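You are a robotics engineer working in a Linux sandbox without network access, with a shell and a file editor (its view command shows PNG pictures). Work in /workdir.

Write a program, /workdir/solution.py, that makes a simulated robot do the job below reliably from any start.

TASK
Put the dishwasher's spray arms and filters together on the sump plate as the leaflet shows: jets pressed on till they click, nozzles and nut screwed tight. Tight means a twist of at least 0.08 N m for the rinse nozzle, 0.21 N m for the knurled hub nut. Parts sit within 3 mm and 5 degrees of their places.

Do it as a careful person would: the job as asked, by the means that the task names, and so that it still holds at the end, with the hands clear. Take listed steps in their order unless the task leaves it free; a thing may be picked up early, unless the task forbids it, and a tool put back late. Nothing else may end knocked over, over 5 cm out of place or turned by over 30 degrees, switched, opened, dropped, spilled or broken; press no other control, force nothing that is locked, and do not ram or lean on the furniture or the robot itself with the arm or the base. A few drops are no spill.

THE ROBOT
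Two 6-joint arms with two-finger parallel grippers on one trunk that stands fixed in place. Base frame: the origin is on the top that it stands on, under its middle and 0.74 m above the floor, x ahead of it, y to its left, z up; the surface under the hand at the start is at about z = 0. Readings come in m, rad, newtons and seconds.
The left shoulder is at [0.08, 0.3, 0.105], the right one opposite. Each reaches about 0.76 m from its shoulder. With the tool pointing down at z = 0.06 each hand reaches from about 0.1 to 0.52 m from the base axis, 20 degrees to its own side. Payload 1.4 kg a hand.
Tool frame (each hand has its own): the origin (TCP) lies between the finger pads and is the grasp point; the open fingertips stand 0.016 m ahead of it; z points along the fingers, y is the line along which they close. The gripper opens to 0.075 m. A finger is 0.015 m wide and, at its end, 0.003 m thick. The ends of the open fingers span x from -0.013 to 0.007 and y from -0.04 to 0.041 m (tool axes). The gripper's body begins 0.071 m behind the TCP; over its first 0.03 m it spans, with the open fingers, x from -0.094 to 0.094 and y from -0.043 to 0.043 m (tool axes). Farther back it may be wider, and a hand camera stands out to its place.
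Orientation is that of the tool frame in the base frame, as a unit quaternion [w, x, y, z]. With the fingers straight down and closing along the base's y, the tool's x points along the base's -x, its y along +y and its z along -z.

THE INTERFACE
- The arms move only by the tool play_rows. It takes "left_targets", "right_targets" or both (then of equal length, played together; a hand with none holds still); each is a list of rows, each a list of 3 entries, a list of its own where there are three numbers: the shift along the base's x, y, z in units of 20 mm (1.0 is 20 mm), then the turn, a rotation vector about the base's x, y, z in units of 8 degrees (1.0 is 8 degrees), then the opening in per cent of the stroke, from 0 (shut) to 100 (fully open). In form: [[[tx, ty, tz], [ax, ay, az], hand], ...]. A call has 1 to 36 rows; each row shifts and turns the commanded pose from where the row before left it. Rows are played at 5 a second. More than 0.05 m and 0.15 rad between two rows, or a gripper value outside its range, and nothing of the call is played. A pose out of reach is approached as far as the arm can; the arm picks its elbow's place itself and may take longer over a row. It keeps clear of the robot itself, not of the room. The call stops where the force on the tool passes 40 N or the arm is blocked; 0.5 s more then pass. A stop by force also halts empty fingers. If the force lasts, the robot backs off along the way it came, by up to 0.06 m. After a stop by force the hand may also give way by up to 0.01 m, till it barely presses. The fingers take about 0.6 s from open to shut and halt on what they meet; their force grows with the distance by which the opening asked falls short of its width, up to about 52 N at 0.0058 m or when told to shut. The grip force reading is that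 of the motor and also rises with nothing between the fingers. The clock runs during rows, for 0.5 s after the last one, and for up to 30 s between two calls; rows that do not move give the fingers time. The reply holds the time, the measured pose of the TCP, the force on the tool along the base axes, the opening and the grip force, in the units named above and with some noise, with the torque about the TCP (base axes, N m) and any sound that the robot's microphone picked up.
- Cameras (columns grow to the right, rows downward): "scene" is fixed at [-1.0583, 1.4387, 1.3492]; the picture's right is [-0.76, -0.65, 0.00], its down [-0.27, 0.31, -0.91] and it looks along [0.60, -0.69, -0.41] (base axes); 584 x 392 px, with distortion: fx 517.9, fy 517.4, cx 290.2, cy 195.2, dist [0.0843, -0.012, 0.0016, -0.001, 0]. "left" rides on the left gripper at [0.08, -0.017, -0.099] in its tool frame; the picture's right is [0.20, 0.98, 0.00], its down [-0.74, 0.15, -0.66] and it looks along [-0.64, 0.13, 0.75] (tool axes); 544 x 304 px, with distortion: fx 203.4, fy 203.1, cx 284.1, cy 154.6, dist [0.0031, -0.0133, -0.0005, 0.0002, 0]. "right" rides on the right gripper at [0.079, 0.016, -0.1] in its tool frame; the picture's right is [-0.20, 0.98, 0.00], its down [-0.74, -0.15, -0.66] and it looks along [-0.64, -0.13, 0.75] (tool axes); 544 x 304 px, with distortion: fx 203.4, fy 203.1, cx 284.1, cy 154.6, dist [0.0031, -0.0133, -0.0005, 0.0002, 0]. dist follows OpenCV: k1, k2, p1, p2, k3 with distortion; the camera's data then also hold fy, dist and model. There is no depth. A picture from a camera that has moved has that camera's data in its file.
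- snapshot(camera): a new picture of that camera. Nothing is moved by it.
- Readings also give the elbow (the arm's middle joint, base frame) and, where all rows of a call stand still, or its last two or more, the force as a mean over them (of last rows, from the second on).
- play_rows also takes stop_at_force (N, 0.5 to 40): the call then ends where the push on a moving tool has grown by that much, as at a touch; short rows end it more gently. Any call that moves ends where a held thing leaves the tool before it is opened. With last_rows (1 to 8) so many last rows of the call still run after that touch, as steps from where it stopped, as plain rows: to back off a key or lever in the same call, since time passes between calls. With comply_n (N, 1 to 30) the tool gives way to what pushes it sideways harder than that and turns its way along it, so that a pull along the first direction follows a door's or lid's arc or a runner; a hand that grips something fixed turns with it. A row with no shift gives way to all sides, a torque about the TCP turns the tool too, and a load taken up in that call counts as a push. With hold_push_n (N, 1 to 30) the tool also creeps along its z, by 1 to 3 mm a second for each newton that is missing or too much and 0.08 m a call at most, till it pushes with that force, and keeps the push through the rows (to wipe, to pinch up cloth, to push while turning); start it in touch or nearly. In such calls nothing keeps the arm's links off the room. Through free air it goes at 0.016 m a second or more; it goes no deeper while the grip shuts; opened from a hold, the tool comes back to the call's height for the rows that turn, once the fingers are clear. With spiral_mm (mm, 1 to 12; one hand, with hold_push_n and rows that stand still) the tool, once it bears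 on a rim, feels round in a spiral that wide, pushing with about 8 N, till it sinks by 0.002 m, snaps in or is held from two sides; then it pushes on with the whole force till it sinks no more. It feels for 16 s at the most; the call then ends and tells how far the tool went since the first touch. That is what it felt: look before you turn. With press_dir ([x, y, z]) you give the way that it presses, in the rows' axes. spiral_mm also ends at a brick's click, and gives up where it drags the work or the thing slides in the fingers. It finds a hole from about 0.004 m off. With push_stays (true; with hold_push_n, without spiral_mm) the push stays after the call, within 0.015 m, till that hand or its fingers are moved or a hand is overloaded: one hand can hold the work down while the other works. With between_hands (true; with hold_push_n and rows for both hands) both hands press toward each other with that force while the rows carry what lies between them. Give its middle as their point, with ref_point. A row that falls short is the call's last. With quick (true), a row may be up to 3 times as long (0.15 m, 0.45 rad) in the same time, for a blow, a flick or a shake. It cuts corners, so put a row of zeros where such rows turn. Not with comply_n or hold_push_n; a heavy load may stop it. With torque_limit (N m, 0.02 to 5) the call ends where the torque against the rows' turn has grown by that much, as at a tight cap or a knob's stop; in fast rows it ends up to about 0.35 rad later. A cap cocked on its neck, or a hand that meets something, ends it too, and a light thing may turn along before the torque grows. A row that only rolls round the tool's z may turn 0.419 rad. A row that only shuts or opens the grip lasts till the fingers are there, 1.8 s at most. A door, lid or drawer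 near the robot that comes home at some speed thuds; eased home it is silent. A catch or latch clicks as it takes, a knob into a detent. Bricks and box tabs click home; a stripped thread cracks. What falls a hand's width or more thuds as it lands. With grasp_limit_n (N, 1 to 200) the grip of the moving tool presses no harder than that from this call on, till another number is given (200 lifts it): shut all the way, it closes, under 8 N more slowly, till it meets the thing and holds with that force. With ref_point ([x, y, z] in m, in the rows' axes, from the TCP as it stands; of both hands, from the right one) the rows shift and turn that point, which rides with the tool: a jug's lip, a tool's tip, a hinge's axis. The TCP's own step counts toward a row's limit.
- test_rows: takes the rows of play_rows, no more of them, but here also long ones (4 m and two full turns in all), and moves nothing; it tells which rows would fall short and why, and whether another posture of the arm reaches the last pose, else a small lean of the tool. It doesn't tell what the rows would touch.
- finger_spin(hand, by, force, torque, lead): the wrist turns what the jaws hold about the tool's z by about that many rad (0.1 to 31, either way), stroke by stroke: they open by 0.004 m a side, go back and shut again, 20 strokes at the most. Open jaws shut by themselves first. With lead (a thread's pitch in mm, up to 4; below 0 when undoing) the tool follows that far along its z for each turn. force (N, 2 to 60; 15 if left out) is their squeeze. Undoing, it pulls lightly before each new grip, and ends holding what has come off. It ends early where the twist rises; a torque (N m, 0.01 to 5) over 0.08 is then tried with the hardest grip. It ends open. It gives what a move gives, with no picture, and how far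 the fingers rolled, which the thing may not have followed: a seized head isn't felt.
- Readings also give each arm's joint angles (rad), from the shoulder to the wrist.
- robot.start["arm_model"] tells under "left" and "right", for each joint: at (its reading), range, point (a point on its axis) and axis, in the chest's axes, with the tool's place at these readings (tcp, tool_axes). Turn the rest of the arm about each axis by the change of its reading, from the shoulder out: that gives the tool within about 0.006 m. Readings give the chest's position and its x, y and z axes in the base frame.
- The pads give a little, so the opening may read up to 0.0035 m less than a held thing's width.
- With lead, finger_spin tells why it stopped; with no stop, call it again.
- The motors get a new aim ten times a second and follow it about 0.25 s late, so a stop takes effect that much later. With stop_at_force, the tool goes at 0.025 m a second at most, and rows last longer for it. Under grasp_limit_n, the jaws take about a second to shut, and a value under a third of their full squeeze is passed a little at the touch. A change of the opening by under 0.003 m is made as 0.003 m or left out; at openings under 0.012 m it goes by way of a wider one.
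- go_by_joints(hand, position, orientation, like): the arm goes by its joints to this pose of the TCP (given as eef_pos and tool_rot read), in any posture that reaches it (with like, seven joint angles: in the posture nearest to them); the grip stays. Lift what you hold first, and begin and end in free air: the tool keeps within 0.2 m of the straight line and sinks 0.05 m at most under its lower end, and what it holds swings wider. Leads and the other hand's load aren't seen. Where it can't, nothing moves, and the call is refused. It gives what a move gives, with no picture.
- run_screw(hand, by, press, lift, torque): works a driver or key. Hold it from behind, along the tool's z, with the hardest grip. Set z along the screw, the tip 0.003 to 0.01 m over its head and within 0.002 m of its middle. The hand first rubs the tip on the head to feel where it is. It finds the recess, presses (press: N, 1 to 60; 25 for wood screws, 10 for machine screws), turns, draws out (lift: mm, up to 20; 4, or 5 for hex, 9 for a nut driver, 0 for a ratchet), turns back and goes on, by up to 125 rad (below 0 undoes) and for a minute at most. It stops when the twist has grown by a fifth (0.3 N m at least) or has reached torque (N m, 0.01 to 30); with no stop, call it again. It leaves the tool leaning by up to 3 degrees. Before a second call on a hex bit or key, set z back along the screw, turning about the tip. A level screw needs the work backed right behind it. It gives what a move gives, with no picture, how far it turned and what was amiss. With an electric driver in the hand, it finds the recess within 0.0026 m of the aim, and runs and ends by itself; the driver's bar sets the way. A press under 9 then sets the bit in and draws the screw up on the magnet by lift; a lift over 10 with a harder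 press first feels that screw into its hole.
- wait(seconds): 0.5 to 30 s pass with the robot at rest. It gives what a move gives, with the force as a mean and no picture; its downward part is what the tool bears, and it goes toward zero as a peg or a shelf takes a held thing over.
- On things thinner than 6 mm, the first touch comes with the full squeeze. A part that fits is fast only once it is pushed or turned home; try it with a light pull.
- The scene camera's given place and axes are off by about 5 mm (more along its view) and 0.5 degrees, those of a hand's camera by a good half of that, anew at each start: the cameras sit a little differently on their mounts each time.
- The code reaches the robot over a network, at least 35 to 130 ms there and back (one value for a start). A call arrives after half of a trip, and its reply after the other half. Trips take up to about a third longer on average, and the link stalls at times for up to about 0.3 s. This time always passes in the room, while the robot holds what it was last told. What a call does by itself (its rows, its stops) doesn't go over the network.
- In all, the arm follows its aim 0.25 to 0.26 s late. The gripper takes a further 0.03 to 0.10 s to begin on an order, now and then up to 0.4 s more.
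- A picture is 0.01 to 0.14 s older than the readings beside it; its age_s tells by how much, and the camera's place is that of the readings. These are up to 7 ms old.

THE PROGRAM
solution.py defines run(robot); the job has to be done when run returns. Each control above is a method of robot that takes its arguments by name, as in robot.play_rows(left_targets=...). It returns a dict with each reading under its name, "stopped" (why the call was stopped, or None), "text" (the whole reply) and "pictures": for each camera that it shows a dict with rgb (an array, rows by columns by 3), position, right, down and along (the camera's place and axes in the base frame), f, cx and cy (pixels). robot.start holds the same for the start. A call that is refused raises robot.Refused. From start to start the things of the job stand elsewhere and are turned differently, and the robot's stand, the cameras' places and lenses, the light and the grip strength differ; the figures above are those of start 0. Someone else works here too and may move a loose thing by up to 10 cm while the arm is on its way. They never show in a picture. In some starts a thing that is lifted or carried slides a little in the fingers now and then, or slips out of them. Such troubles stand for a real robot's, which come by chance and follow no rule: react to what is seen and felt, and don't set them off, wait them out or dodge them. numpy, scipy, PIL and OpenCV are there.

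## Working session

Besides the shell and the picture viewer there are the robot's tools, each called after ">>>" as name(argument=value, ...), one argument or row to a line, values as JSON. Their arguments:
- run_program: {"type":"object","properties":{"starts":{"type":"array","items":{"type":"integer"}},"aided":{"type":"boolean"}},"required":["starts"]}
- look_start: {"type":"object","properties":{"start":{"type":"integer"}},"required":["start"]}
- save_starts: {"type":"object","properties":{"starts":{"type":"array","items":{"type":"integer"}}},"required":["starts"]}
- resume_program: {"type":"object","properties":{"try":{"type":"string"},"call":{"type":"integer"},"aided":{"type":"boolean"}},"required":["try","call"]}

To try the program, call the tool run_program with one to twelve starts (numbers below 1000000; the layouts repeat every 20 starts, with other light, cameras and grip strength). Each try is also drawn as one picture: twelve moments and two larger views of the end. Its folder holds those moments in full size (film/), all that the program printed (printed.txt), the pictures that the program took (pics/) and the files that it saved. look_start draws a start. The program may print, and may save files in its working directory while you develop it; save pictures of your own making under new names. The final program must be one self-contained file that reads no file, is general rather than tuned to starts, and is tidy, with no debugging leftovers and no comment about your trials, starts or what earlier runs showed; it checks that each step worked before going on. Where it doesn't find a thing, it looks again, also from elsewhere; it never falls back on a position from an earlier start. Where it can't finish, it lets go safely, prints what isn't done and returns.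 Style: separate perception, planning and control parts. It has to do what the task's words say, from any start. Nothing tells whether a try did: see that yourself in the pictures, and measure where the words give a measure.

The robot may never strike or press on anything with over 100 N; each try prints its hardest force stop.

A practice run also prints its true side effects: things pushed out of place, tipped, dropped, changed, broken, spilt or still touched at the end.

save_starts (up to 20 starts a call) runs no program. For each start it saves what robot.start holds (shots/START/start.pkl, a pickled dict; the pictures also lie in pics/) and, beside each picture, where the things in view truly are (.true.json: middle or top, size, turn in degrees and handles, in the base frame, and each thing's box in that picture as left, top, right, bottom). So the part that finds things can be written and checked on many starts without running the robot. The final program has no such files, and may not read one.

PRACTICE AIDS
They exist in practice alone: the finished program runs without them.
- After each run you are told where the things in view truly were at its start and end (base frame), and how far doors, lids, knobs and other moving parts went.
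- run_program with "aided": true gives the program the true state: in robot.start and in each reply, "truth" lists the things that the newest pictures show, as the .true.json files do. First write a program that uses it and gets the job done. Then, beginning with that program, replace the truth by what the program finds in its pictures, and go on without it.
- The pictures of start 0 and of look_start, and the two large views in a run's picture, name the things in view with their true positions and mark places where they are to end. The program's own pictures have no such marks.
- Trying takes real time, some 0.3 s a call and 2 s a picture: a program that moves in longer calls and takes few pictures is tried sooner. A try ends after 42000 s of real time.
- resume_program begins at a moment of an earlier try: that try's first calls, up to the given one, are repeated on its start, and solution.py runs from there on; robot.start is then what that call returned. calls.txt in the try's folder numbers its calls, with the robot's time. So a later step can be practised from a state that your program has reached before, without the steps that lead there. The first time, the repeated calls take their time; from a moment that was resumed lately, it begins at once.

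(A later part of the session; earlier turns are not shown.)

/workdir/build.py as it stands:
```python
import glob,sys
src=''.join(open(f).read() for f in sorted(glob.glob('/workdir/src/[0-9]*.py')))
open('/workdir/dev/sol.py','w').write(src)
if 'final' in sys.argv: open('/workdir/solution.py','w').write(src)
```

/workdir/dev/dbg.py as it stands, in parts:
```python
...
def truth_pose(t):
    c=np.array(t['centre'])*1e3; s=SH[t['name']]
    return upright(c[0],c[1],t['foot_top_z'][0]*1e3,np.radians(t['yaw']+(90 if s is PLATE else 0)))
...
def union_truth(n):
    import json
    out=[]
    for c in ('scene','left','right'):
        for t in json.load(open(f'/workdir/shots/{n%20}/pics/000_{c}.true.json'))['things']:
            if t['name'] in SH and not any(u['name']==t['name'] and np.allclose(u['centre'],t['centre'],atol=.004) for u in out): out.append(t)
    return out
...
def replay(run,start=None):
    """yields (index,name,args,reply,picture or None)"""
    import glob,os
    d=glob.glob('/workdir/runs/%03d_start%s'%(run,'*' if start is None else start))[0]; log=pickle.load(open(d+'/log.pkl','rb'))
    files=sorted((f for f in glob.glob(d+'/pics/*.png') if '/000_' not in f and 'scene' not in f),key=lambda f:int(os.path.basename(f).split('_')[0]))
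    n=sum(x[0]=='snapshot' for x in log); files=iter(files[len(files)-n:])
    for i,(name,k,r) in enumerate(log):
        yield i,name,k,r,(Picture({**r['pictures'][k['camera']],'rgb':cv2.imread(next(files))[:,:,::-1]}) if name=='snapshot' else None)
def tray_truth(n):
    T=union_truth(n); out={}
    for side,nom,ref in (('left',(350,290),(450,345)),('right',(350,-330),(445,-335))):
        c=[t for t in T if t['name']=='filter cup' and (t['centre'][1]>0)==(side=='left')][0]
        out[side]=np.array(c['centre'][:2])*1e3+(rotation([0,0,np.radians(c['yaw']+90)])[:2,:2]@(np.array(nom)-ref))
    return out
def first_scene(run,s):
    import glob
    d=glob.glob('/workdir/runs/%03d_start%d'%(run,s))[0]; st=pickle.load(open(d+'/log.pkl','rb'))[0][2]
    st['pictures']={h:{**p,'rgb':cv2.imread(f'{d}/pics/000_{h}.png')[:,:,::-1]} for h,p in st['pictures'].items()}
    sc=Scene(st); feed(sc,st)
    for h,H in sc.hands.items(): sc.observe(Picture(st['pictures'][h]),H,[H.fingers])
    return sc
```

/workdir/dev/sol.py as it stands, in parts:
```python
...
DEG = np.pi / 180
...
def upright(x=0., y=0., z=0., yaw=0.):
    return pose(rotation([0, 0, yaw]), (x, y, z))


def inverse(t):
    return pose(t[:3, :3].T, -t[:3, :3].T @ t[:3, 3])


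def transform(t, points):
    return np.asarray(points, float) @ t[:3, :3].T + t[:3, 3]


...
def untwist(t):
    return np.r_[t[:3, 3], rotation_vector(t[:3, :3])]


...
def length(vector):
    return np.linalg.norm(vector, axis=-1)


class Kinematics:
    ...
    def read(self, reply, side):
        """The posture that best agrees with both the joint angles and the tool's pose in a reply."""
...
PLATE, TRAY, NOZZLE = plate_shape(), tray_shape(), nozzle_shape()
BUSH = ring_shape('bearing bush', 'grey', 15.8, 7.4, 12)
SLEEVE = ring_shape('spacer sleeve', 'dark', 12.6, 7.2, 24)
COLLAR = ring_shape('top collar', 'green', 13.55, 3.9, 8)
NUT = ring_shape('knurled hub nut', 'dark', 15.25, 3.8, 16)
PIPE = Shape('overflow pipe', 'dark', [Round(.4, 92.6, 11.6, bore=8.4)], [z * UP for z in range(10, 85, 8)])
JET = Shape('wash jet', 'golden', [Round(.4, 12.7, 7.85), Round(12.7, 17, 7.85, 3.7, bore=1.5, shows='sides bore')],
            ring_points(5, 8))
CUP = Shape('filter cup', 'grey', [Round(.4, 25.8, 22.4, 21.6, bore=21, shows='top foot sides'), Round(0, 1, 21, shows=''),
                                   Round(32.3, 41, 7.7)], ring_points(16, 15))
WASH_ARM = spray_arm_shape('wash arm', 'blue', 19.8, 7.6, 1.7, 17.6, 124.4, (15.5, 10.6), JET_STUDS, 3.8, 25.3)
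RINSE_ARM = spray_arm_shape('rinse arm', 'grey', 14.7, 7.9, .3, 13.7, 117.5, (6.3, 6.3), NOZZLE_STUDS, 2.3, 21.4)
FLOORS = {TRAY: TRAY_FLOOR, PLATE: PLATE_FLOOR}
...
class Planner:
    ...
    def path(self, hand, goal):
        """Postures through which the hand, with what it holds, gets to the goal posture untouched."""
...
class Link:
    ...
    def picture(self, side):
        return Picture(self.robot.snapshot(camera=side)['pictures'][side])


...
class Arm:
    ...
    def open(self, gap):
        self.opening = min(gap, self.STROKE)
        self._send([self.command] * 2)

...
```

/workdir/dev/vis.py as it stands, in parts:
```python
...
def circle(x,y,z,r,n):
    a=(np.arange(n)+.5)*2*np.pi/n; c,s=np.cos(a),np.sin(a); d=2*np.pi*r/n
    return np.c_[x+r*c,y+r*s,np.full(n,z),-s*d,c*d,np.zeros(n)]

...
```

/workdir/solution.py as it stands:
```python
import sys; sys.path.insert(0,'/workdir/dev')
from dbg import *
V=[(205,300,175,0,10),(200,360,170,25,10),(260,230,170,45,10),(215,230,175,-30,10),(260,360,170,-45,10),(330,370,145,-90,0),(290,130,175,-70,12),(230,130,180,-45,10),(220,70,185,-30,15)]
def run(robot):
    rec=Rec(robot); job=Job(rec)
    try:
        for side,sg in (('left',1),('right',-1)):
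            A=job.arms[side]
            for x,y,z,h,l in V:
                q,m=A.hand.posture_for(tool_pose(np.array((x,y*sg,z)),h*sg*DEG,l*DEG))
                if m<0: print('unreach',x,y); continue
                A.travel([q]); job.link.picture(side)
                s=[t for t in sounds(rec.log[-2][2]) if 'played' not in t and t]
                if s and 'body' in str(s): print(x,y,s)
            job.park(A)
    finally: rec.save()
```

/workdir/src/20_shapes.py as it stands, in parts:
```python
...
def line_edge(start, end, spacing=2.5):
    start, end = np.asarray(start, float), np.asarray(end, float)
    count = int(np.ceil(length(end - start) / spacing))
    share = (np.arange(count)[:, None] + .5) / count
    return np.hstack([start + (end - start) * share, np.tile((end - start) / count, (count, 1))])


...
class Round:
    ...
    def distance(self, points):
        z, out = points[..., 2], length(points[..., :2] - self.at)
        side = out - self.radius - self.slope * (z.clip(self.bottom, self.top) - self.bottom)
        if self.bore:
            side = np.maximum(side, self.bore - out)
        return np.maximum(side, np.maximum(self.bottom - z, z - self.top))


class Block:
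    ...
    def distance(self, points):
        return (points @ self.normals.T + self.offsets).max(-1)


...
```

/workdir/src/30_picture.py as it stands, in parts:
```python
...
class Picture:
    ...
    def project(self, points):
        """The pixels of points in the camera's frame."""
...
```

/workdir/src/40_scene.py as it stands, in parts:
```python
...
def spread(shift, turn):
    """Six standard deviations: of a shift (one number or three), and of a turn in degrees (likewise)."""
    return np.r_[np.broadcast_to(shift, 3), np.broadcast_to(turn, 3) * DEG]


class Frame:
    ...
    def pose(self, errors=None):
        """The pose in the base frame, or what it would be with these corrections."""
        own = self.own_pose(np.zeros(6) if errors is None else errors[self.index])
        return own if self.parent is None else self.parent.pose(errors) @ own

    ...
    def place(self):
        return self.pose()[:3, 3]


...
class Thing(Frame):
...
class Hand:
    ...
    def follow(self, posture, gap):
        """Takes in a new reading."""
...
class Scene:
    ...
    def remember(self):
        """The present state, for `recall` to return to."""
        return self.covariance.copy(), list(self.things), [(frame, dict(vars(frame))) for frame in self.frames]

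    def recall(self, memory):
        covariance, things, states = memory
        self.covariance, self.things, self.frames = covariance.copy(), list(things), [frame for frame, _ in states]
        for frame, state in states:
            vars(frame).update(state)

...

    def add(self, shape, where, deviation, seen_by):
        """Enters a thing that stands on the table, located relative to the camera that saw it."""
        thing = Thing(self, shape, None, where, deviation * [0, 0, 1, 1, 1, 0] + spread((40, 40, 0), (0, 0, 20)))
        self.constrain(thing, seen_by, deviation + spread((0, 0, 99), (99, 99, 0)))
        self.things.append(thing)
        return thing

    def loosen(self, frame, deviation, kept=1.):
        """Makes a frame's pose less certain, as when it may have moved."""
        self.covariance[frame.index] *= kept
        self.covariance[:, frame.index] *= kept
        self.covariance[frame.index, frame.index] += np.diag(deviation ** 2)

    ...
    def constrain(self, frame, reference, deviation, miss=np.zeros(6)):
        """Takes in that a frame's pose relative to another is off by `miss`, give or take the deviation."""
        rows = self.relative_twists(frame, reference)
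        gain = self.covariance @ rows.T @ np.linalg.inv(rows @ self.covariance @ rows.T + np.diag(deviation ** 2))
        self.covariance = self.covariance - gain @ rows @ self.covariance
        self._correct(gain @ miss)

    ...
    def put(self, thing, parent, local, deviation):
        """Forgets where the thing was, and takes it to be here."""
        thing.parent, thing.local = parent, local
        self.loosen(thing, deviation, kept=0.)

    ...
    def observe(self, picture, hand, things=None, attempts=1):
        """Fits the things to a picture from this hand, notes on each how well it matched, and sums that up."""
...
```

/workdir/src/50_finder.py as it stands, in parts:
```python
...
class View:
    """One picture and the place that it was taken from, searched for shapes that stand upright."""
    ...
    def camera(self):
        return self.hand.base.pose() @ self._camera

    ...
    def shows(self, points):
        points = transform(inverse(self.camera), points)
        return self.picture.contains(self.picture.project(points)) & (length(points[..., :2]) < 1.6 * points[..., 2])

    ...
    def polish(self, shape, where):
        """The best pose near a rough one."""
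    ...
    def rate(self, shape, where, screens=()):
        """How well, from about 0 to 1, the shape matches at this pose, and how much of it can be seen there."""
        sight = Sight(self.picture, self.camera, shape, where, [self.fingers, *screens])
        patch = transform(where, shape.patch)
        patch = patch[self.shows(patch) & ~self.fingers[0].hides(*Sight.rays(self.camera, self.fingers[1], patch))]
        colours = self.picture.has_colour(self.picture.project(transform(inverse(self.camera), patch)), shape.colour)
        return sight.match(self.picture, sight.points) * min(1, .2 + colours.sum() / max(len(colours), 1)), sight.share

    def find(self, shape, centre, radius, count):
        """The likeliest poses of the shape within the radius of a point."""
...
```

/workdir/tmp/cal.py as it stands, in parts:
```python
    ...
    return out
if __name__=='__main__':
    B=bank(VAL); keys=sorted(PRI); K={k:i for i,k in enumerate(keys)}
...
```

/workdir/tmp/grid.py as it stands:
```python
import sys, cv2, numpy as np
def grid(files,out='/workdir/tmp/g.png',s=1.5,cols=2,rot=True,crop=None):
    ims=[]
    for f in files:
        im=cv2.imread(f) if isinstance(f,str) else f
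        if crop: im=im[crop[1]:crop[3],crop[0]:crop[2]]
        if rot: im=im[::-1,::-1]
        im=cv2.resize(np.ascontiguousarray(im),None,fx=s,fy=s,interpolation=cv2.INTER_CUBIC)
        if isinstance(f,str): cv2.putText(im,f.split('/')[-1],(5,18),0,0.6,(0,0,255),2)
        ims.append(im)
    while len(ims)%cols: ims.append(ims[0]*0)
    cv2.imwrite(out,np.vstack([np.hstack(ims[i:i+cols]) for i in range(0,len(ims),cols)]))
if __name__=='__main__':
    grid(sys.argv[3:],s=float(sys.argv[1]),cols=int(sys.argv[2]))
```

```bash
cd /workdir; python3 - <<'E'
p='src/40_scene.py'; s=open(p).read()
a=s.index('    def add(self, shape, where'); b=s.index('    def loosen')
s=s[:a]+'''    def add(self, shape):
        self.things.append(Thing(self, shape, None, np.eye(4), np.zeros(6)))
        return self.things[-1]

    def stand(self, thing, where, deviation, seen_from):
        """Takes a thing to stand here, as it was seen from a frame whose own place is less certain."""
        self.put(thing, None, where, deviation * [0, 0, 1, 1, 1, 0] + spread((40, 40, 0), (0, 0, 20)))
        self.constrain(thing, seen_from, deviation + spread((0, 0, 99), (99, 99, 0)))

'''+s[b:]
open(p,'w').write(s)
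E
cat >> src/50_finder.py <<'E'


def overlaps(shape, where, other, there):
    """Whether two shapes at these poses would stand in each other's way."""
    if length(where[:2, 3] - there[:2, 3]) > shape.reach + other.reach:
        return False
    inner = transform(inverse(there) @ where, np.vstack([shape.points * [.8, .8, 1], shape.patch]))
    outer = transform(inverse(where) @ there, np.vstack([other.points * [.8, .8, 1], other.patch]))
    return min(other.distance(inner).min(), shape.distance(outer).min()) < -.5


def anchor(view, thing, centre, radius):
    """Finds the plate or a tray in one picture, and by it the camera's place. Returns whether it is sure."""
    scene, hand, shape = view.scene, view.hand, thing.shape
    others = [(other.shape, other.pose()) for other in scene.things if other.shape in FLOORS and other is not thing]
    poses = [where for where in view.find(shape, centre, radius, 10)
             if not any(overlaps(shape, where, *other) for other in others)]
    before, deviation, results = scene.remember(), spread((12, 12, .1), (.05, .05, 4)), []
    for where in sorted(poses, key=lambda where: -np.prod(view.rate(shape, where)))[:6]:
        miss = untwist(inverse(thing.pose()) @ where)
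        if thing.seen and length(miss[:2]) < 45 and abs(miss[5]) < 8 * DEG:
            scene.constrain(thing, hand.camera, deviation + spread((0, 0, 99), (99, 99, 0)), miss)
        else:
            scene.stand(thing, where, deviation, hand.camera)
        for attempts in (2, 1):
            scene.observe(view.picture, hand, attempts=attempts)
        if thing.fit > .43 and thing.seen > .6:
            results.append((thing.fit * np.sqrt(thing.seen), scene.remember()))
        scene.recall(before)
    if results:
        scene.recall(max(results, key=lambda result: result[0])[1])
    return bool(results)


class Find:
    """A place where a shape may be, rated over all the views that show it."""

    def __init__(self, shape, where, views, screens):
        self.shape, sightings = shape, []
        for view in views:
            if view.shows(transform(where, shape.patch)).any():
                there = view.polish(shape, where)
                match, share = view.rate(shape, there, screens)
                nearness = min(1, 330 / length(view.camera[:3, 3] - there[:3, 3]))
                sightings.append((match, (share * nearness) ** 2, there, view.hand))
        self.evidence = sum(weight for _, weight, *_ in sightings)
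        self.rating = sum(match * weight for match, weight, *_ in sightings) / (self.evidence + .5)
        *_, self.pose, self.hand = max(sightings, key=lambda each: each[0] * each[1], default=(where, None))


def search(views, shapes, centre, radius, known):
    """The likeliest places of these shapes, clear of one another and of the known shapes at their poses."""
    finds = []
    for shape in dict.fromkeys(shapes):
        poses = []
        for view in views:
            for where in view.find(shape, centre, radius, shapes.count(shape) + 4):
                if not (any(length(transform(where, shape.patch) - transform(there, shape.patch)).min() < 4 for there in poses)
                        or any(overlaps(shape, where, *other) for other in known)):
                    poses.append(where)
        finds += [Find(shape, where, views, known) for where in poses]
    return sorted(finds, key=lambda find: -find.rating)
E
python3 build.py
cat > tmp/t5.py <<'E'
import sys; sys.path.insert(0,'dev')
from dbg import *
SHAPES=[WASH_ARM,RINSE_ARM,CUP,CUP,PIPE,BUSH,SLEEVE,COLLAR,NUT]+6*[JET]+4*[NOZZLE]
def survey(s):
    sc=first_scene(20,s); P={'left':[],'right':[]}
    for i,n,k,r,pic in replay(20,s):
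        if pic is None: last=r
        else: P[k['camera']].append((last,pic))
    plate=sc.add(PLATE); plate.seen=0; views=[]; msg=''
    for h,H in sc.hands.items():
        tray=None
        for j in (8,7,0,3,4,1):
            r,pic=P[h][j]; H.follow(H.kinematics.read(r,h),75)
            if j==8: msg+=' plate %d %.2f'%(anchor(View(sc,pic,H),plate,np.array([310,0,0.]),200),plate.fit)
            elif j==0:
                tray=sc.add(TRAY); msg+=' tray %d %.2f'%(anchor(View(sc,pic,H),tray,plate.place+[0,np.sign(H.kinematics.base[1])*310,0],150),tray.fit)
            else: sc.observe(pic,H,sc.things+[H.fingers],2); msg+=' [%s]'%' '.join('%.2f'%t.fit for t in sc.things if t.seen>.4)
            views.append(View(sc,pic,H))
        H.follow(H.kinematics.home,75)
    return sc,views,msg
if __name__=='__main__':
  for s in eval(sys.argv[1]):
    t=time.time(); sc,views,msg=survey(s); t1=time.time()
    print(s,msg,[t.place[:2].round().tolist() for t in sc.things],{k:v.round().tolist() for k,v in tray_truth(s).items()},'%.0fs'%(t1-t),flush=True)
E
(python3 tmp/t5.py 0,1,2,6,8,10 > tmp/a.txt &  python3 tmp/t5.py 11,12,16,17,9,15 > tmp/b.txt; wait); cat tmp/a.txt tmp/b.txt
```

```text
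0  plate 1 0.59 [0.55] tray 1 0.57 [0.54 0.57] [0.42 0.54] [0.54] plate 1 0.58 [0.58 0.56] tray 1 0.57 [0.58 0.47 0.55] [0.50 0.42 0.58] [0.57] [[336.0, -59.0], [346.0, 238.0], [347.0, -385.0]] {'left': [350.0, 240.0], 'right': [350.0, -380.0]} 33s
1  plate 1 0.54 [0.50] tray 1 0.53 [0.44 0.53] [0.35 0.64] [0.47] plate 1 0.48 [0.50 0.57] tray 1 0.54 [0.47 0.48 0.54] [0.41 0.43 0.62] [0.55] [[320.0, -20.0], [344.0, 288.0], [348.0, -334.0]] {'left': [350.0, 290.0], 'right': [350.0, -330.0]} 32s
2  plate 1 0.51 [0.47] tray 1 0.48 [0.35 0.46] [0.37 0.52] [0.52] plate 1 0.54 [0.52 0.64] tray 1 0.52 [0.54 0.52 0.52] [0.50 0.56 0.60] [0.58] [[339.0, -81.0], [347.0, 242.0], [346.0, -385.0]] {'left': [350.0, 240.0], 'right': [350.0, -380.0]} 32s
6  plate 1 0.56 [0.52] tray 1 0.47 [0.49 0.49] [0.46 0.59] [0.46] plate 1 0.56 [0.55 0.59] tray 1 0.57 [0.49 0.52 0.62] [0.47 0.47 0.64] [0.60] [[335.0, 23.0], [350.0, 341.0], [342.0, -282.0]] {'left': [350.0, 340.0], 'right': [350.0, -280.0]} 30s
8  plate 1 0.59 [0.51] tray 1 0.48 [0.54 0.56] [0.39 0.51] [0.55] plate 1 0.55 [0.52 0.53] tray 1 0.58 [0.47 0.60] [0.48 0.43 0.65] [0.59] [[333.0, 46.0], [346.0, 339.0], [346.0, -280.0]] {'left': [350.0, 340.0], 'right': [350.0, -280.0]} 27s
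10  plate 1 0.48 [0.47] tray 0 1.00 [0.39] [0.31 0.05] [] plate 1 0.58 [0.55] tray 1 0.54 [0.55 0.53] [0.59 0.05 0.65] [0.55 0.62] [[280.0, -158.0], [0.0, 0.0], [295.0, -474.0]] {'left': [310.0, 149.0], 'right': [297.0, -471.0]} 27s
11  plate 1 0.55 [0.49] tray 1 0.53 [0.53 0.53] [0.63] [0.60] plate 1 0.51 [0.54 0.62] tray 1 0.50 [0.51 0.49 0.57] [0.42 0.50 0.56] [0.54] [[333.0, -26.0], [350.0, 293.0], [335.0, -333.0]] {'left': [355.0, 293.0], 'right': [336.0, -328.0]} 33s
12  plate 1 0.54 [0.47] tray 1 0.48 [0.45 0.55] [0.44 0.44] [0.54] plate 1 0.54 [0.52 0.58] tray 1 0.61 [0.50 0.48 0.62] [0.48 0.54 0.64] [0.63] [[322.0, 34.0], [356.0, 350.0], [345.0, -276.0]] {'left': [359.0, 342.0], 'right': [348.0, -278.0]} 32s
16  plate 1 0.54 [0.44] tray 1 0.46 [0.48 0.50] [0.45 0.65] [0.55] plate 1 0.51 [0.51 0.65] tray 1 0.52 [0.51 0.52 0.54] [0.44 0.52 0.58] [0.56] [[335.0, -26.0], [348.0, 294.0], [344.0, -331.0]] {'left': [350.0, 290.0], 'right': [350.0, -330.0]} 32s
17  plate 1 0.57 [0.55] tray 1 0.60 [0.42 0.56] [0.29 0.61] [0.62] plate 1 0.60 [0.56 0.60] tray 1 0.55 [0.53 0.50 0.54] [0.50 0.53 0.65] [0.55] [[344.0, -107.0], [353.0, 199.0], [354.0, -421.0]] {'left': [353.0, 196.0], 'right': [350.0, -424.0]} 32s
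9  plate 1 0.55 [0.55] tray 1 0.52 [0.47 0.54] [0.38 0.57] [0.43] plate 1 0.55 [0.55 0.57] tray 1 0.58 [0.50 0.46 0.60] [0.48 0.44 0.63] [0.57] [[340.0, -10.0], [347.0, 290.0], [347.0, -332.0]] {'left': [350.0, 290.0], 'right': [350.0, -330.0]} 28s
15  plate 1 0.53 [0.50] tray 1 0.51 [0.56 0.47] [0.48 0.62] [0.58] plate 1 0.49 [0.51 0.62] tray 1 0.55 [0.50 0.48 0.51] [0.41 0.50 0.60] [0.57] [[319.0, -21.0], [344.0, 291.0], [346.0, -331.0]] {'left': [350.0, 290.0], 'right': [350.0, -330.0]} 26s
```

```bash
cd /workdir; sed -i 's/thing.fit > .43 and thing.seen > .6/thing.fit > .43 and thing.seen > .55/' src/50_finder.py; python3 build.py; cat > tmp/t6.py <<'E'
import sys; sys.path.insert(0,'dev'); sys.path.insert(0,'tmp')
from dbg import *
from t5 import *
for s in eval(sys.argv[1]):
    sc,views,msg=survey(s); t=time.time(); F=[]
    for k,tray in enumerate(sc.things[1:]):
        F+=search(views[6*k+2:6*k+6],SHAPES,tray.place,200,[(PLATE,sc.things[0].pose())])
    F.sort(key=lambda f:-f.rating); T=union_truth(s); out=[]
    pickle.dump([(f.shape.name,f.rating,f.evidence,f.pose) for f in F],open('tmp/f%d.pkl'%s,'wb'))
    for shape in dict.fromkeys(SHAPES):
        row=[]
        for f in [f for f in F if f.shape is shape][:SHAPES.count(shape)+2 if shape.colour!='golden' else 10]:
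            near=min(T,key=lambda t:length(truth_pose(t)[:2,3]-f.pose[:2,3])); d=length(truth_pose(near)[:2,3]-f.pose[:2,3])
            row.append('%d%s'%(100*f.rating,('*' if near['name']==shape.name else near['name'].split()[-1][:2]) if d<12 else 'L' if f.pose[1,3]>0 else 'R'))
        out.append(shape.name.split()[-1][:3]+' '+','.join(row))
    print(s,' | '.join(out),'%.0fs'%(time.time()-t),flush=True)
E
(python3 tmp/t6.py 0,1,2,6,8,10 > tmp/a.txt &  python3 tmp/t6.py 11,12,16,17,9,15 > tmp/b.txt; wait); cat tmp/a.txt tmp/b.txt
```

```text
0 arm 42*,42*,42* | arm 36*,36*,36* | cup 38*,36*,14L,12R | pip 47*,47*,44* | bus 43nu,40*,32ar | sle 53*,45*,20pi | col 58*,58*,58* | nut 41*,28sl,28sl | jet 56L,51*,49L,49*,49*,49*,47L,42no,42no,42no | noz 40*,40R,38*,37*,37*,37*,36*,30L,30L,29je 26s
1 arm 43*,43*,42* | arm 33*,32*,32* | cup 38*,33*,26*,13sl | pip 45*,43*,40* | bus 40nu,35*,28ar | sle 49*,18L,18cu | col 58*,55*,39* | nut 39*,26sl,25sl | jet 54*,50*,48*,47*,47*,46*,44*,41R,39R,39R | noz 32R,31R,31R,31R,30R,28je,27R,26je,26je,25je 28s
2 arm 38*,38*,37* | arm 30*,30*,30* | cup 41*,34*,20*,12R | pip 47*,47*,45* | bus 42nu,35*,27ar | sle 50*,18nu,17cu | col 58*,55*,37* | nut 41*,25sl,24* | jet 50*,44*,42R,42R,42*,41*,41R,40R,39R,38* | noz 35R,34R,33R,33R,30R,30R,29R,25je,22je,20je 26s
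6 arm 43*,43*,43* | arm 35*,35*,23* | cup 35*,35*,33*,15R | pip 39*,39*,37* | bus 42nu,40*,40* | sle 45*,27*,21R | col 60*,60*,43* | nut 43*,26*,23sl | jet 49*,49*,47*,45*,45*,45*,44*,44*,44*,44* | noz 34R,33R,31R,31R,30R,30R,25je,24je,24je,23je 28s
8 arm 45*,44*,44* | arm 35*,35*,17L | cup 38*,33*,21*,15* | pip 34*,33*,30* | bus 41nu,40*,29ar | sle 48*,48*,47* | col 58*,52*,40* | nut 43*,28*,26sl | jet 55L,51*,51*,49L,48*,48*,46*,46*,45no,42no | noz 32*,31R,31*,30je,29je,29R,29R,28L,28R,28je 28s
10 arm 39*,39*,38* | arm 37*,37*,23L | cup 45*,39*,37*,13L | pip 44*,43*,36* | bus 38*,31ar,28nu | sle 54*,51*,18ar | col 60*,55*,43* | nut 25sl,25sl,25* | jet 52*,51*,51*,45R,45*,44R,44*,43*,43*,43* | noz 37R,36R,34R,34R,34R,33R,32R,27je,26je,25je 23s
11 arm 42*,42*,41* | arm 35*,35*,35* | cup 36*,32*,11L,10R | pip 42*,42*,39* | bus 43nu,36*,29ar | sle 53*,18nu,17nu | col 56*,41*,40* | nut 43*,27sl,15R | jet 55*,52*,48*,47*,46*,46*,46*,44*,42R,42R | noz 32R,31R,31R,30R,27je,27R,27je,27je,27R,27je 26s
12 arm 43*,43*,43* | arm 35*,35*,18L | cup 36L,35L,34*,21* | pip 38*,38*,37* | bus 44nu,33L,30L | sle 47L,47L,40L | col 58*,58*,57* | nut 46*,27*,25sl | jet 51L,50*,50L,49*,47*,45*,44L,43L,43R,42R | noz 31*,31*,30R,30*,29R,28R,27*,26L,25L,25je 29s
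16 arm 42*,42*,42* | arm 32*,31*,31* | cup 36*,32*,11R,10R | pip 37*,36*,32* | bus 39nu,36*,28ar | sle 43*,20R,17R | col 59*,51*,33* | nut 39*,25sl,22sl | jet 53*,50*,46*,45*,45*,43R,42R,42R,42R,41* | noz 31R,31R,30R,29R,29R,28R,27je,27R,26je,25je 27s
17 arm 42*,41*,40* | arm 34*,34*,34* | cup 40*,40*,37*,36* | pip 46*,46*,45* | bus 42R,42R,42R | sle 47*,41*,19* | col 55*,55*,54* | nut 40*,40*,25sl | jet 52*,51*,50L,50L,46*,44*,43R,43*,43R,42R | noz 36*,36R,36*,35R,35R,35R,34R,33R,30R,30L 26s
9 arm 42*,41*,41* | arm 35*,35*,35* | cup 38*,38*,29*,12R | pip 43*,43*,40* | bus 47nu,38*,31ar | sle 49*,19cu,19pi | col 53*,52*,35* | nut 46*,27sl,26sl | jet 52*,50*,49*,48*,48*,45*,44*,42R,41R,40R | noz 37R,36R,36R,35R,31R,31R,30R,27je,27je,24je 28s
15 arm 44*,44*,43* | arm 34*,34*,34* | cup 34*,32*,31*,13L | pip 38*,37*,34* | bus 40*,39nu,30ar | sle 51*,21nu,20nu | col 52*,45*,41* | nut 38*,28sl,15R | jet 55*,55*,48*,48*,48*,46*,45*,42R,42R,40R | noz 32R,31R,31R,30R,30je,28je,28R,27R,27je,27je 30s
```

```bash
cd /workdir; cat > tmp/l1.py <<'E'
import sys; sys.path.insert(0,'dev'); sys.path.insert(0,'tmp')
from dbg import *
from t5 import *
from grid import grid
ims=[]
for s in (11,10):
    sc,views,msg=survey(s); a,b=[t.place for t in sc.things[1:]]; d=a-b
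    F=upright(*(a+b)[:2]/2,0,np.arctan2(d[1],d[0])-np.pi/2); print(msg,untwist(F),length(d))
    for v in (views[0],views[6],views[7]):
        im=cv2.resize(v.picture.rgb[:,:,::-1].copy(),None,fx=1.2,fy=1.2)
        l=25*DEG; w=205; h=290; x=150
        C=np.array([(x,-w,0),(x,w,0),(x+h*np.sin(l),w,h*np.cos(l)),(x+h*np.sin(l),-w,h*np.cos(l))])
        for i in range(4):
            P=transform(F,line_edge(C[i],C[(i+1)%4],8)[:,:3]); P=P[v.shows(P)]
            for p in v.picture.project(transform(inverse(v.camera),P)): cv2.circle(im,tuple((p*1.2).astype(int)),1,(0,0,255),-1)
        ims.append(im)
grid(ims,s=1,cols=3)
E
python3 tmp/l1.py
```

```text
 plate 1 0.55 [0.49] tray 1 0.53 [0.53 0.53] [0.63] [0.60] plate 1 0.51 [0.54 0.62] tray 1 0.50 [0.51 0.49 0.57] [0.42 0.50 0.56] [0.54] [342.09 -19.67   0.     0.     0.    -0.02] 625.8709845618267
 plate 1 0.48 [0.47] tray 1 0.70 [0.38 0.56] [0.32 0.56] [0.59] plate 1 0.58 [0.53 0.61] tray 1 0.54 [0.56 0.61 0.45] [0.59 0.52 0.66] [0.57 0.54] [ 302.04 -158.91    0.      0.      0.     -0.01] 622.161321344574
```

View /workdir/tmp/g.png

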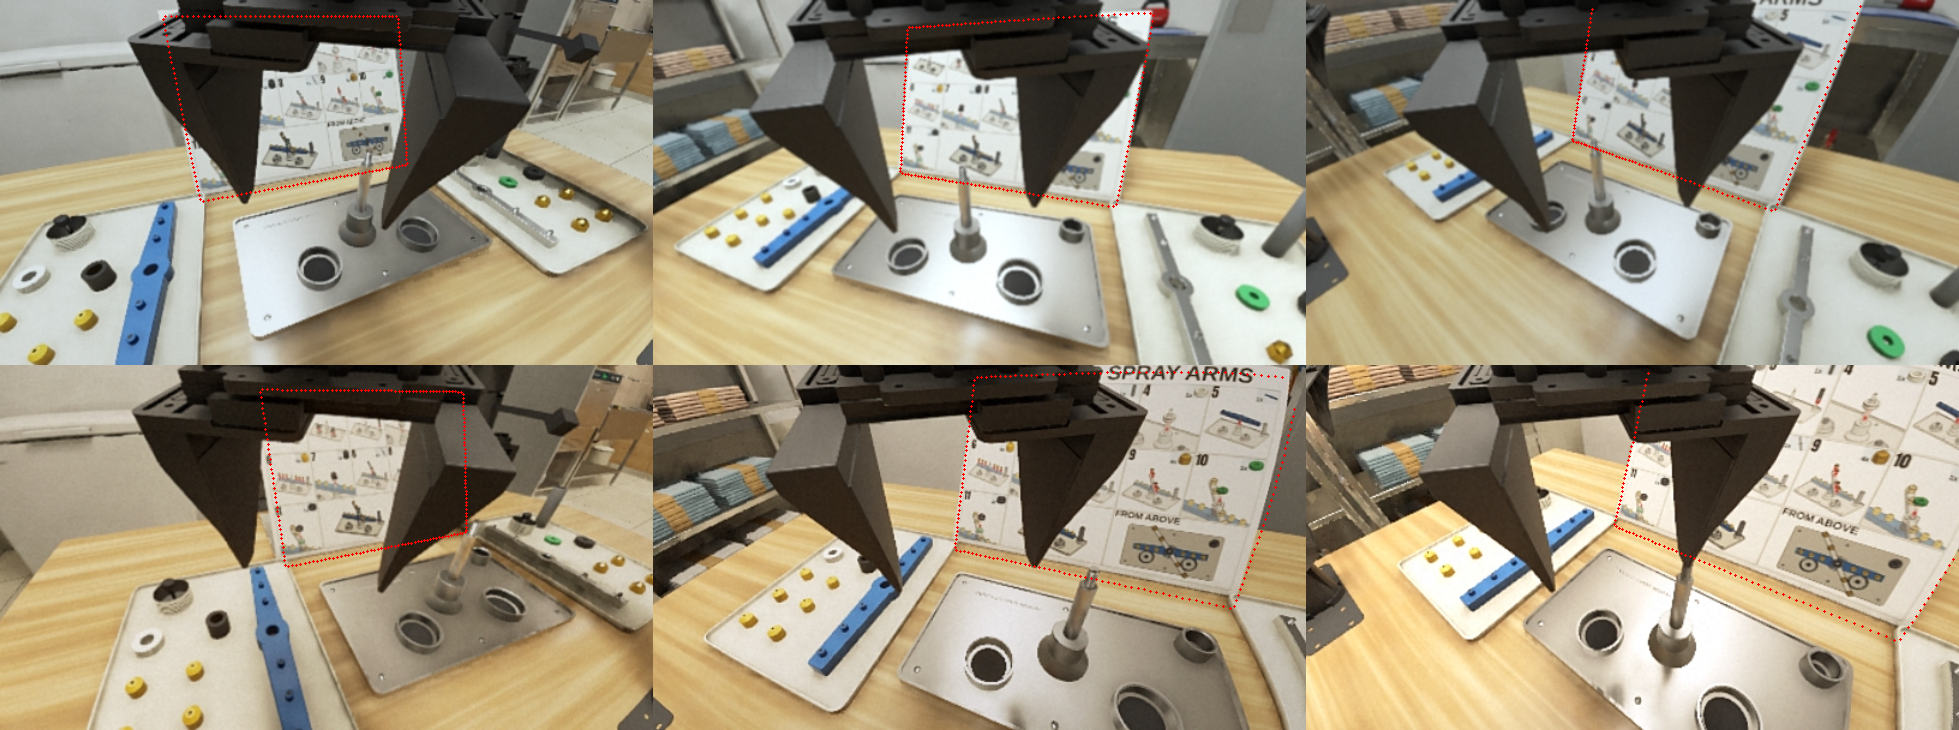

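```bash
cd /workdir; cat runs/017_start1/solution.py; echo ------; sed -n 1,60p runs/013_start1/solution.py; grep -v '^$' runs/017_start1/printed.txt | tail -32 | cut -c1-170
```

```text
import sys; sys.path.insert(0,'/workdir/dev')
from dbg import *
trace_looks()
RESUME=(16,466)
def screw(job,A,c,seat,nominal,h0,limit,final,push=1.,strokes=30,step=7.5):
    grip=GRIPS[c.shape]; lean=lean_of(A.tool)
    G=lambda h: grip.tools(nominal,h0+h*DEG,lean)
    head=lambda: wrap(heading_of(A.tool)-h0)/DEG
    at=lambda: transform(A.tool,PAD)-transform(G(head()),PAD)
    def show(tag): print('  ',tag,'at',at(),'head',round(head(),1),'F',A.force,'M',A.torque[2],'gap',round(A.hand.gap,1),tell(job,c)[-28:],tell(job,seat.on)[-28:],[s[:30] for s in sounds(job.link.reply)])
    def arc(a,b,step): return [G(h) for h in np.linspace(a,b,int(abs(a-b)/step+1.99))[1:]]
    total=0
    for stroke in range(strokes):
        h=head(); gap=A.hand.gap
        try:
            A.follow(arc(h,-60,step),force=push,torque_limit=limit); total+=h+60
            if c.shape is NUT or stroke%4==0: show('s%d'%stroke)
        except Trouble as e:
            show('STOP s%d'%stroke); total+=h-head(); print('total',total); h=head()
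            if c.shape is NUT: return G,arc,show,head
            while h>-62:
                h-=3; A.follow([G(h)],force=push); show('t')
                if A.torque[2]>final:
                    A.glide(A.tool,free=False); show('relaxed'); return
        A.open(grip.width+8); A.follow(arc(head(),60-30*(c.shape is NOZZLE and gap>17.2),8),free=True); A.shut()
def run(robot):
    rec=Rec(robot)
    try:
        job,plate,seats,k,c,plan=load_state(*RESUME,rec); sc=job.scene; A=job.arms['right']
        rinse=seats[13].on; one=lambda s:[t for t in sc.things if t.shape is s and t.parent is None]
        A.open(25); sc.put(c,rinse,seats[13].local,spread((.3,.3,.5),(1,1,20))); sc.loosen(rinse,spread(.3,(.5,.5,6)))
        A.glide(shifted(A.tool,25*UP),15); job.look(A); print('rinse',yaw_of(rinse.local)/DEG,tell(job,rinse))
        S=[Seat(NOZZLE,rinse,upright(x,0,14),8) for x in (57,106.4,-106.4)]+seats[-2:]
        for seat in S:
            print('STEP',seat.shape.name,'state',save_state((job,plate,seats,k),rec))
            c=sorted(one(seat.shape),key=lambda t:length(t.place-seat.pose()[:3,3]))[0]; scr=c.shape in (NOZZLE,NUT)
            plan=job.planner.plans(c,seat,swing=60*DEG*scr)[0]; A=job.arms[plan.side]
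            for B in job.arms.values():
                if B is not A and abs(B.tool[1,3])<400: job.park(B)
            job.take(c,plan); print(c.shape.name,plan.side,round(plan.lean/DEG),'gap',A.hand.gap,'fit',round(c.fit,2),'held',transform(inverse(A.tool),c.place))
            G=lambda rise: job.holding(A,c,seat,plan.fitting+60*DEG*scr,rise)
            job.go(A,G(seat.entry+12)); job.look(A); A.glide(G(seat.entry+3)); job.look(A); A.settle(G(seat.entry+3))
            print('  est',c.place,tell(job,c),'on',seat.on.place,tell(job,seat.on),round(c.fit,2),round(seat.on.fit,2))
            if c.shape is NUT: print('HOVER',save_state((job,plate,seats,k,c,plan),rec))
            for rise in ((10,8,6,4,2,0,-2) if c.shape is NUT else (0,) if scr else (8,-3)):
                m=A.glide(G(rise),3,free=False)
                print('   rise',rise,'at',c.place-seat.pose()[:3,3],'F',A.force,tell(job,c)[-28:],sounds(job.link.reply))
            if c.shape is NUT:
                G,arc,show,head=screw(job,A,c,seat,seat.pose(),plan.fitting,.15,.4,push=3)
                print('END',save_state((job,plate,seats,k,c,plan),rec)); h=head()
                for i in range(12):
                    h-=1.5; A.follow([G(h)],force=3); show('t')
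                return
            if scr: screw(job,A,c,seat,seat.pose(),plan.fitting,.12,.2)
            else: A.glide(A.tool,free=False)
            A.open(GRIPS[c.shape].width+8); sc.put(c,seat.on,seat.local,spread((.5,.5,.7),(1,1,20)))
            sc.loosen(plate,spread((.5,.5,0),(0,0,.2))); sc.loosen(rinse,spread(.3,(.5,.5,6 if scr else 1)))
            A.glide(shifted(A.tool,max(seat.entry+8,25)*UP),15); job.look(A)
            print('  placed',untwist(c.local)*[1,1,1,57,57,57],round(c.fit,2),tell(job,c),'rinse',yaw_of(rinse.local)/DEG,tell(job,rinse))
    finally: rec.save()
------
import sys; sys.path.insert(0,'/workdir/dev')
from dbg import *
trace_looks()
RESUME=(11,260); UPTO=13
def press(job,A,c,seat,level):
    sc=job.scene; x=seat.local[0,3]; arm=seat.on.pose()
    tipped=turned(level,transform(arm,[np.sign(x)*12,0,8.5]),arm[:3,1]*np.sign(x)*5.5*DEG)
    A.glide(tipped,3,learn=0); drift=np.zeros(3)
    for F in range(6,38,3):
        miss=transform(A.tool,PAD)-transform(tipped,PAD); drift=drift*[1,1,0]+miss*[-.5,-.5,1]
        q=A.loaded(shifted(tipped,drift),-F*UP); A.play([q,q],learn=0); s=sounds(job.link.reply)
        print('   press',F,transform(A.tool,PAD)-transform(tipped,PAD),'F',A.force,tell(job,c)[5:],tell(job,seat.on)[-20:],s)
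        if s: break
    A.play([A.loaded(shifted(tipped,drift),-F*k*UP) for k in (.6,.3,0)],learn=0)
    A.glide(level,4,learn=0); A.settle(level,.8,2)
def run(robot):
    rec=Rec(robot)
    try:
        job,plate,seats,k0=load_state(*RESUME,rec); sc=job.scene
        one=lambda s:[t for t in sc.things if t.shape is s and t.parent is None]
        for k,seat in list(enumerate(seats))[k0:UPTO]:
            print('STEP',k,'state',save_state((job,plate,seats,k),rec))
            c=sorted(one(seat.shape),key=lambda t:length(t.place-seat.pose()[:3,3]))[0]
            plan=job.planner.plans(c,seat)[0]; A=job.arms[plan.side]
            for B in job.arms.values():
                if B is not A and abs(B.tool[1,3])<400: job.park(B)
            job.take(c,plan); print(c.shape.name,plan.side,round(plan.lean/DEG),'gap',A.hand.gap,'fit',round(c.fit,2),'held',transform(inverse(A.tool),c.place))
            G=lambda rise: job.holding(A,c,seat,plan.fitting,rise)
            job.go(A,G(seat.entry+12)); job.look(A); A.glide(G(seat.entry+3)); job.look(A); A.settle(G(seat.entry+3))
            print('  est',c.place,tell(job,c),'on',seat.on.place,tell(job,seat.on),round(c.fit,2),round(seat.on.fit,2))
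            if c.shape is JET:
                A.glide(G(1.5),2,learn=0); press(job,A,c,seat,G(1))
            else:
                rise=seat.entry+3; low=-4
                while rise>low:
                    rise=max(low,rise-12); m=A.glide(G(rise),4,learn=0)
                    print('   rise',rise,'at',c.place-seat.pose()[:3,3],'F',A.force,tell(job,c)[-28:],sounds(job.link.reply))
                    if m[2]>7: break
                A.glide(A.tool,learn=0)
            A.open(GRIPS[c.shape].width+10); sc.put(c,seat.on,seat.local,spread((.7,.7,1),(1,1,3)))
            sc.loosen(plate,spread((.5,.5,0),(0,0,.2)))
            if seat.on is not plate: sc.loosen(seat.on,spread(.3,(.5,.5,1)))
            A.glide(shifted(A.tool,max(seat.entry+8-8*(c.shape is BUSH),25)*UP),15); job.look(A)
            print('  placed',untwist(c.local)*[1,1,1,57,57,57],round(c.fit,2),tell(job,c),tell(job,seat.on))
        print('END state',save_state((job,plate,seats,UPTO),rec))
    finally: rec.save()
   s0 at [0.29 0.48 4.55] head -59.0 F [-1.4 -1.3  4.3] M 0.03 gap 29.7 [136. 152.] yaw -87.0 tilt 0 [  0. 139.] yaw -90.0 tilt 0 []
   s1 at [ 2.1   0.24 -1.63] head -60.0 F [ 0.4 -1.6  2.1] M 0.07 gap 30.7 [136. 152.] yaw 153.0 tilt 0 [  0. 139.] yaw -90.0 tilt 0 []
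   s2 at [ 0.22  0.7  -1.02] head -59.6 F [-0.4 -1.8  1.3] M 0.05 gap 30.5 z[136. 152.] yaw 33.0 tilt 0 [  0. 139.] yaw -90.0 tilt 0 []
   s3 at [ 1.1   0.27 -1.26] head -60.1 F [-1.8 -4.   0.5] M 0.04 gap 29.5 [135. 151.] yaw -87.0 tilt 0 [  0. 139.] yaw -90.0 tilt 0 []
   s4 at [ 1.39  0.57 -1.19] head -59.9 F [-1.5 -2.8  1.2] M 0.04 gap 30.7 [135. 151.] yaw 152.0 tilt 0 [  0. 139.] yaw -90.0 tilt 0 []
   s5 at [ 0.58  0.57 -1.11] head -59.8 F [-0.2 -2.   2.5] M 0.08 gap 30.5 z[134. 150.] yaw 30.0 tilt 0 [  0. 139.] yaw -90.0 tilt 0 []
   s6 at [ 0.72  0.55 -0.66] head -59.7 F [-1.5 -2.9  1.9] M 0.03 gap 29.7 [134. 150.] yaw -88.0 tilt 0 [  0. 139.] yaw -90.0 tilt 0 []
   s7 at [ 0.84  0.53 -1.46] head -59.9 F [-0.1 -2.4  1. ] M 0.01 gap 30.7 [134. 150.] yaw 151.0 tilt 0 [  0. 139.] yaw -90.0 tilt 0 []
   s8 at [ 0.95  0.52 -0.7 ] head -59.8 F [-1.8 -0.9  1.9] M 0.06 gap 30.5 z[133. 149.] yaw 30.0 tilt 0 [  0. 139.] yaw -90.0 tilt 0 []
   s9 at [ 0.88  0.43 -0.97] head -59.5 F [ 0.6 -1.9  2.3] M 0.06 gap 29.7 [133. 149.] yaw -88.0 tilt 0 [  0. 139.] yaw -90.0 tilt 0 []
   s10 at [ 0.83  0.37 -0.75] head -60.6 F [-2.2 -4.  -0.2] M 0.04 gap 30.7 [132. 148.] yaw 151.0 tilt 0 [  0. 139.] yaw -90.0 tilt 0 []
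   s11 at [ 0.95  0.55 -0.7 ] head -60.0 F [-1.  -2.7  1.4] M 0.07 gap 30.2 z[132. 148.] yaw 29.0 tilt 0 [  0. 139.] yaw -90.0 tilt 0 []
   s12 at [ 0.41  0.6  -1.15] head -60.4 F [-1.8 -1.6 -0.3] M -0.02 gap 29.7 [131. 147.] yaw -89.0 tilt 0 [  0. 139.] yaw -90.0 tilt 0 []
   s13 at [ 1.41  0.35 -0.21] head -59.1 F [-0.6 -2.4  2.1] M 0.07 gap 30.7 [131. 147.] yaw 151.0 tilt 0 [  0. 139.] yaw -90.0 tilt 0 []
   s14 at [ 0.31  0.71 -1.37] head -60.0 F [-1.4 -4.1  0.9] M 0.05 gap 30.2 z[131. 147.] yaw 29.0 tilt 0 [  0. 139.] yaw -90.0 tilt 0 []
   s15 at [ 1.69  0.13 -0.69] head -59.7 F [-0.7 -3.3  0.8] M 0.02 gap 29.5 [130. 146.] yaw -89.0 tilt 0 [  0. 139.] yaw -90.0 tilt 0 []
   s16 at [-0.12  0.84 -1.15] head -59.8 F [ 0.3 -0.4  2. ] M 0.02 gap 30.7 [130. 146.] yaw 151.0 tilt 0 [  0. 139.] yaw -90.0 tilt 0 []
   STOP s17 at [ 1.24  0.11 -1.16] head -57.1 F [0.7 0.1 2. ] M -0.02 gap 30.5 z[129. 145.] yaw 33.0 tilt 0 [  0. 139.] yaw -90.0 tilt 0 ['stopped in row 17 (right hand)'
total 2156.970953871054
END 1050
   t at [ 0.94  0.39 -1.1 ] head -57.3 F [-0.4 -3.3  0.1] M 0.14 gap 30.5 z[129. 145.] yaw 33.0 tilt 0 [  0. 139.] yaw -90.0 tilt 0 []
   t at [ 0.87  0.75 -1.68] head -58.3 F [-2.2 -3.1 -0.1] M 0.22 gap 30.5 z[129. 145.] yaw 32.0 tilt 0 [  0. 139.] yaw -90.0 tilt 0 []
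   t at [ 0.69  0.47 -1.59] head -59.9 F [-1.5 -3.9 -0.9] M 0.2 gap 30.5 z[129. 145.] yaw 30.0 tilt 0 [  0. 139.] yaw -90.0 tilt 0 []
   t at [ 0.63  0.7  -1.55] head -61.5 F [-2.  -3.9  1. ] M 0.3 gap 30.5 z[129. 145.] yaw 29.0 tilt 0 [  0. 139.] yaw -90.0 tilt 0 []
   t at [ 0.91  0.48 -1.59] head -62.0 F [-0.6 -1.9  2.3] M 0.26 gap 30.5 z[129. 145.] yaw 28.0 tilt 0 [  0. 139.] yaw -90.0 tilt 0 []
   t at [ 0.88  0.46 -1.7 ] head -63.4 F [-0.4 -2.3  1.8] M 0.32 gap 30.5 z[129. 145.] yaw 27.0 tilt 0 [  0. 139.] yaw -90.0 tilt 0 []
   t at [ 0.83  0.28 -1.65] head -64.5 F [ 1.6 -2.3  0.7] M 0.34 gap 30.5 z[129. 145.] yaw 26.0 tilt 0 [  0. 139.] yaw -90.0 tilt 0 []
   t at [ 0.99  0.36 -1.41] head -66.4 F [-1.5 -5.1  0.2] M 0.36 gap 30.5 z[129. 145.] yaw 24.0 tilt 0 [  0. 139.] yaw -90.0 tilt 0 []
   t at [ 0.75  0.57 -1.55] head -67.9 F [-1.1 -2.9  1. ] M 0.39 gap 30.5 z[129. 145.] yaw 22.0 tilt 0 [  0. 139.] yaw -90.0 tilt 0 []
   t at [ 0.65  0.37 -1.52] head -69.5 F [-0.3 -4.8  0. ] M 0.46 gap 30.5 z[129. 145.] yaw 21.0 tilt 0 [  0. 139.] yaw -90.0 tilt 0 []
   t at [ 0.6   0.24 -1.56] head -70.8 F [-1.5 -4.8 -0.1] M 0.53 gap 30.5 z[129. 145.] yaw 19.0 tilt 0 [  0. 139.] yaw -90.0 tilt 0 []
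   t at [ 0.85  0.09 -1.73] head -72.1 F [-1.8 -4.9 -0.2] M 0.5 gap 30.5 z[129. 145.] yaw 18.0 tilt 0 [  0. 139.] yaw -90.0 tilt 0 []
```

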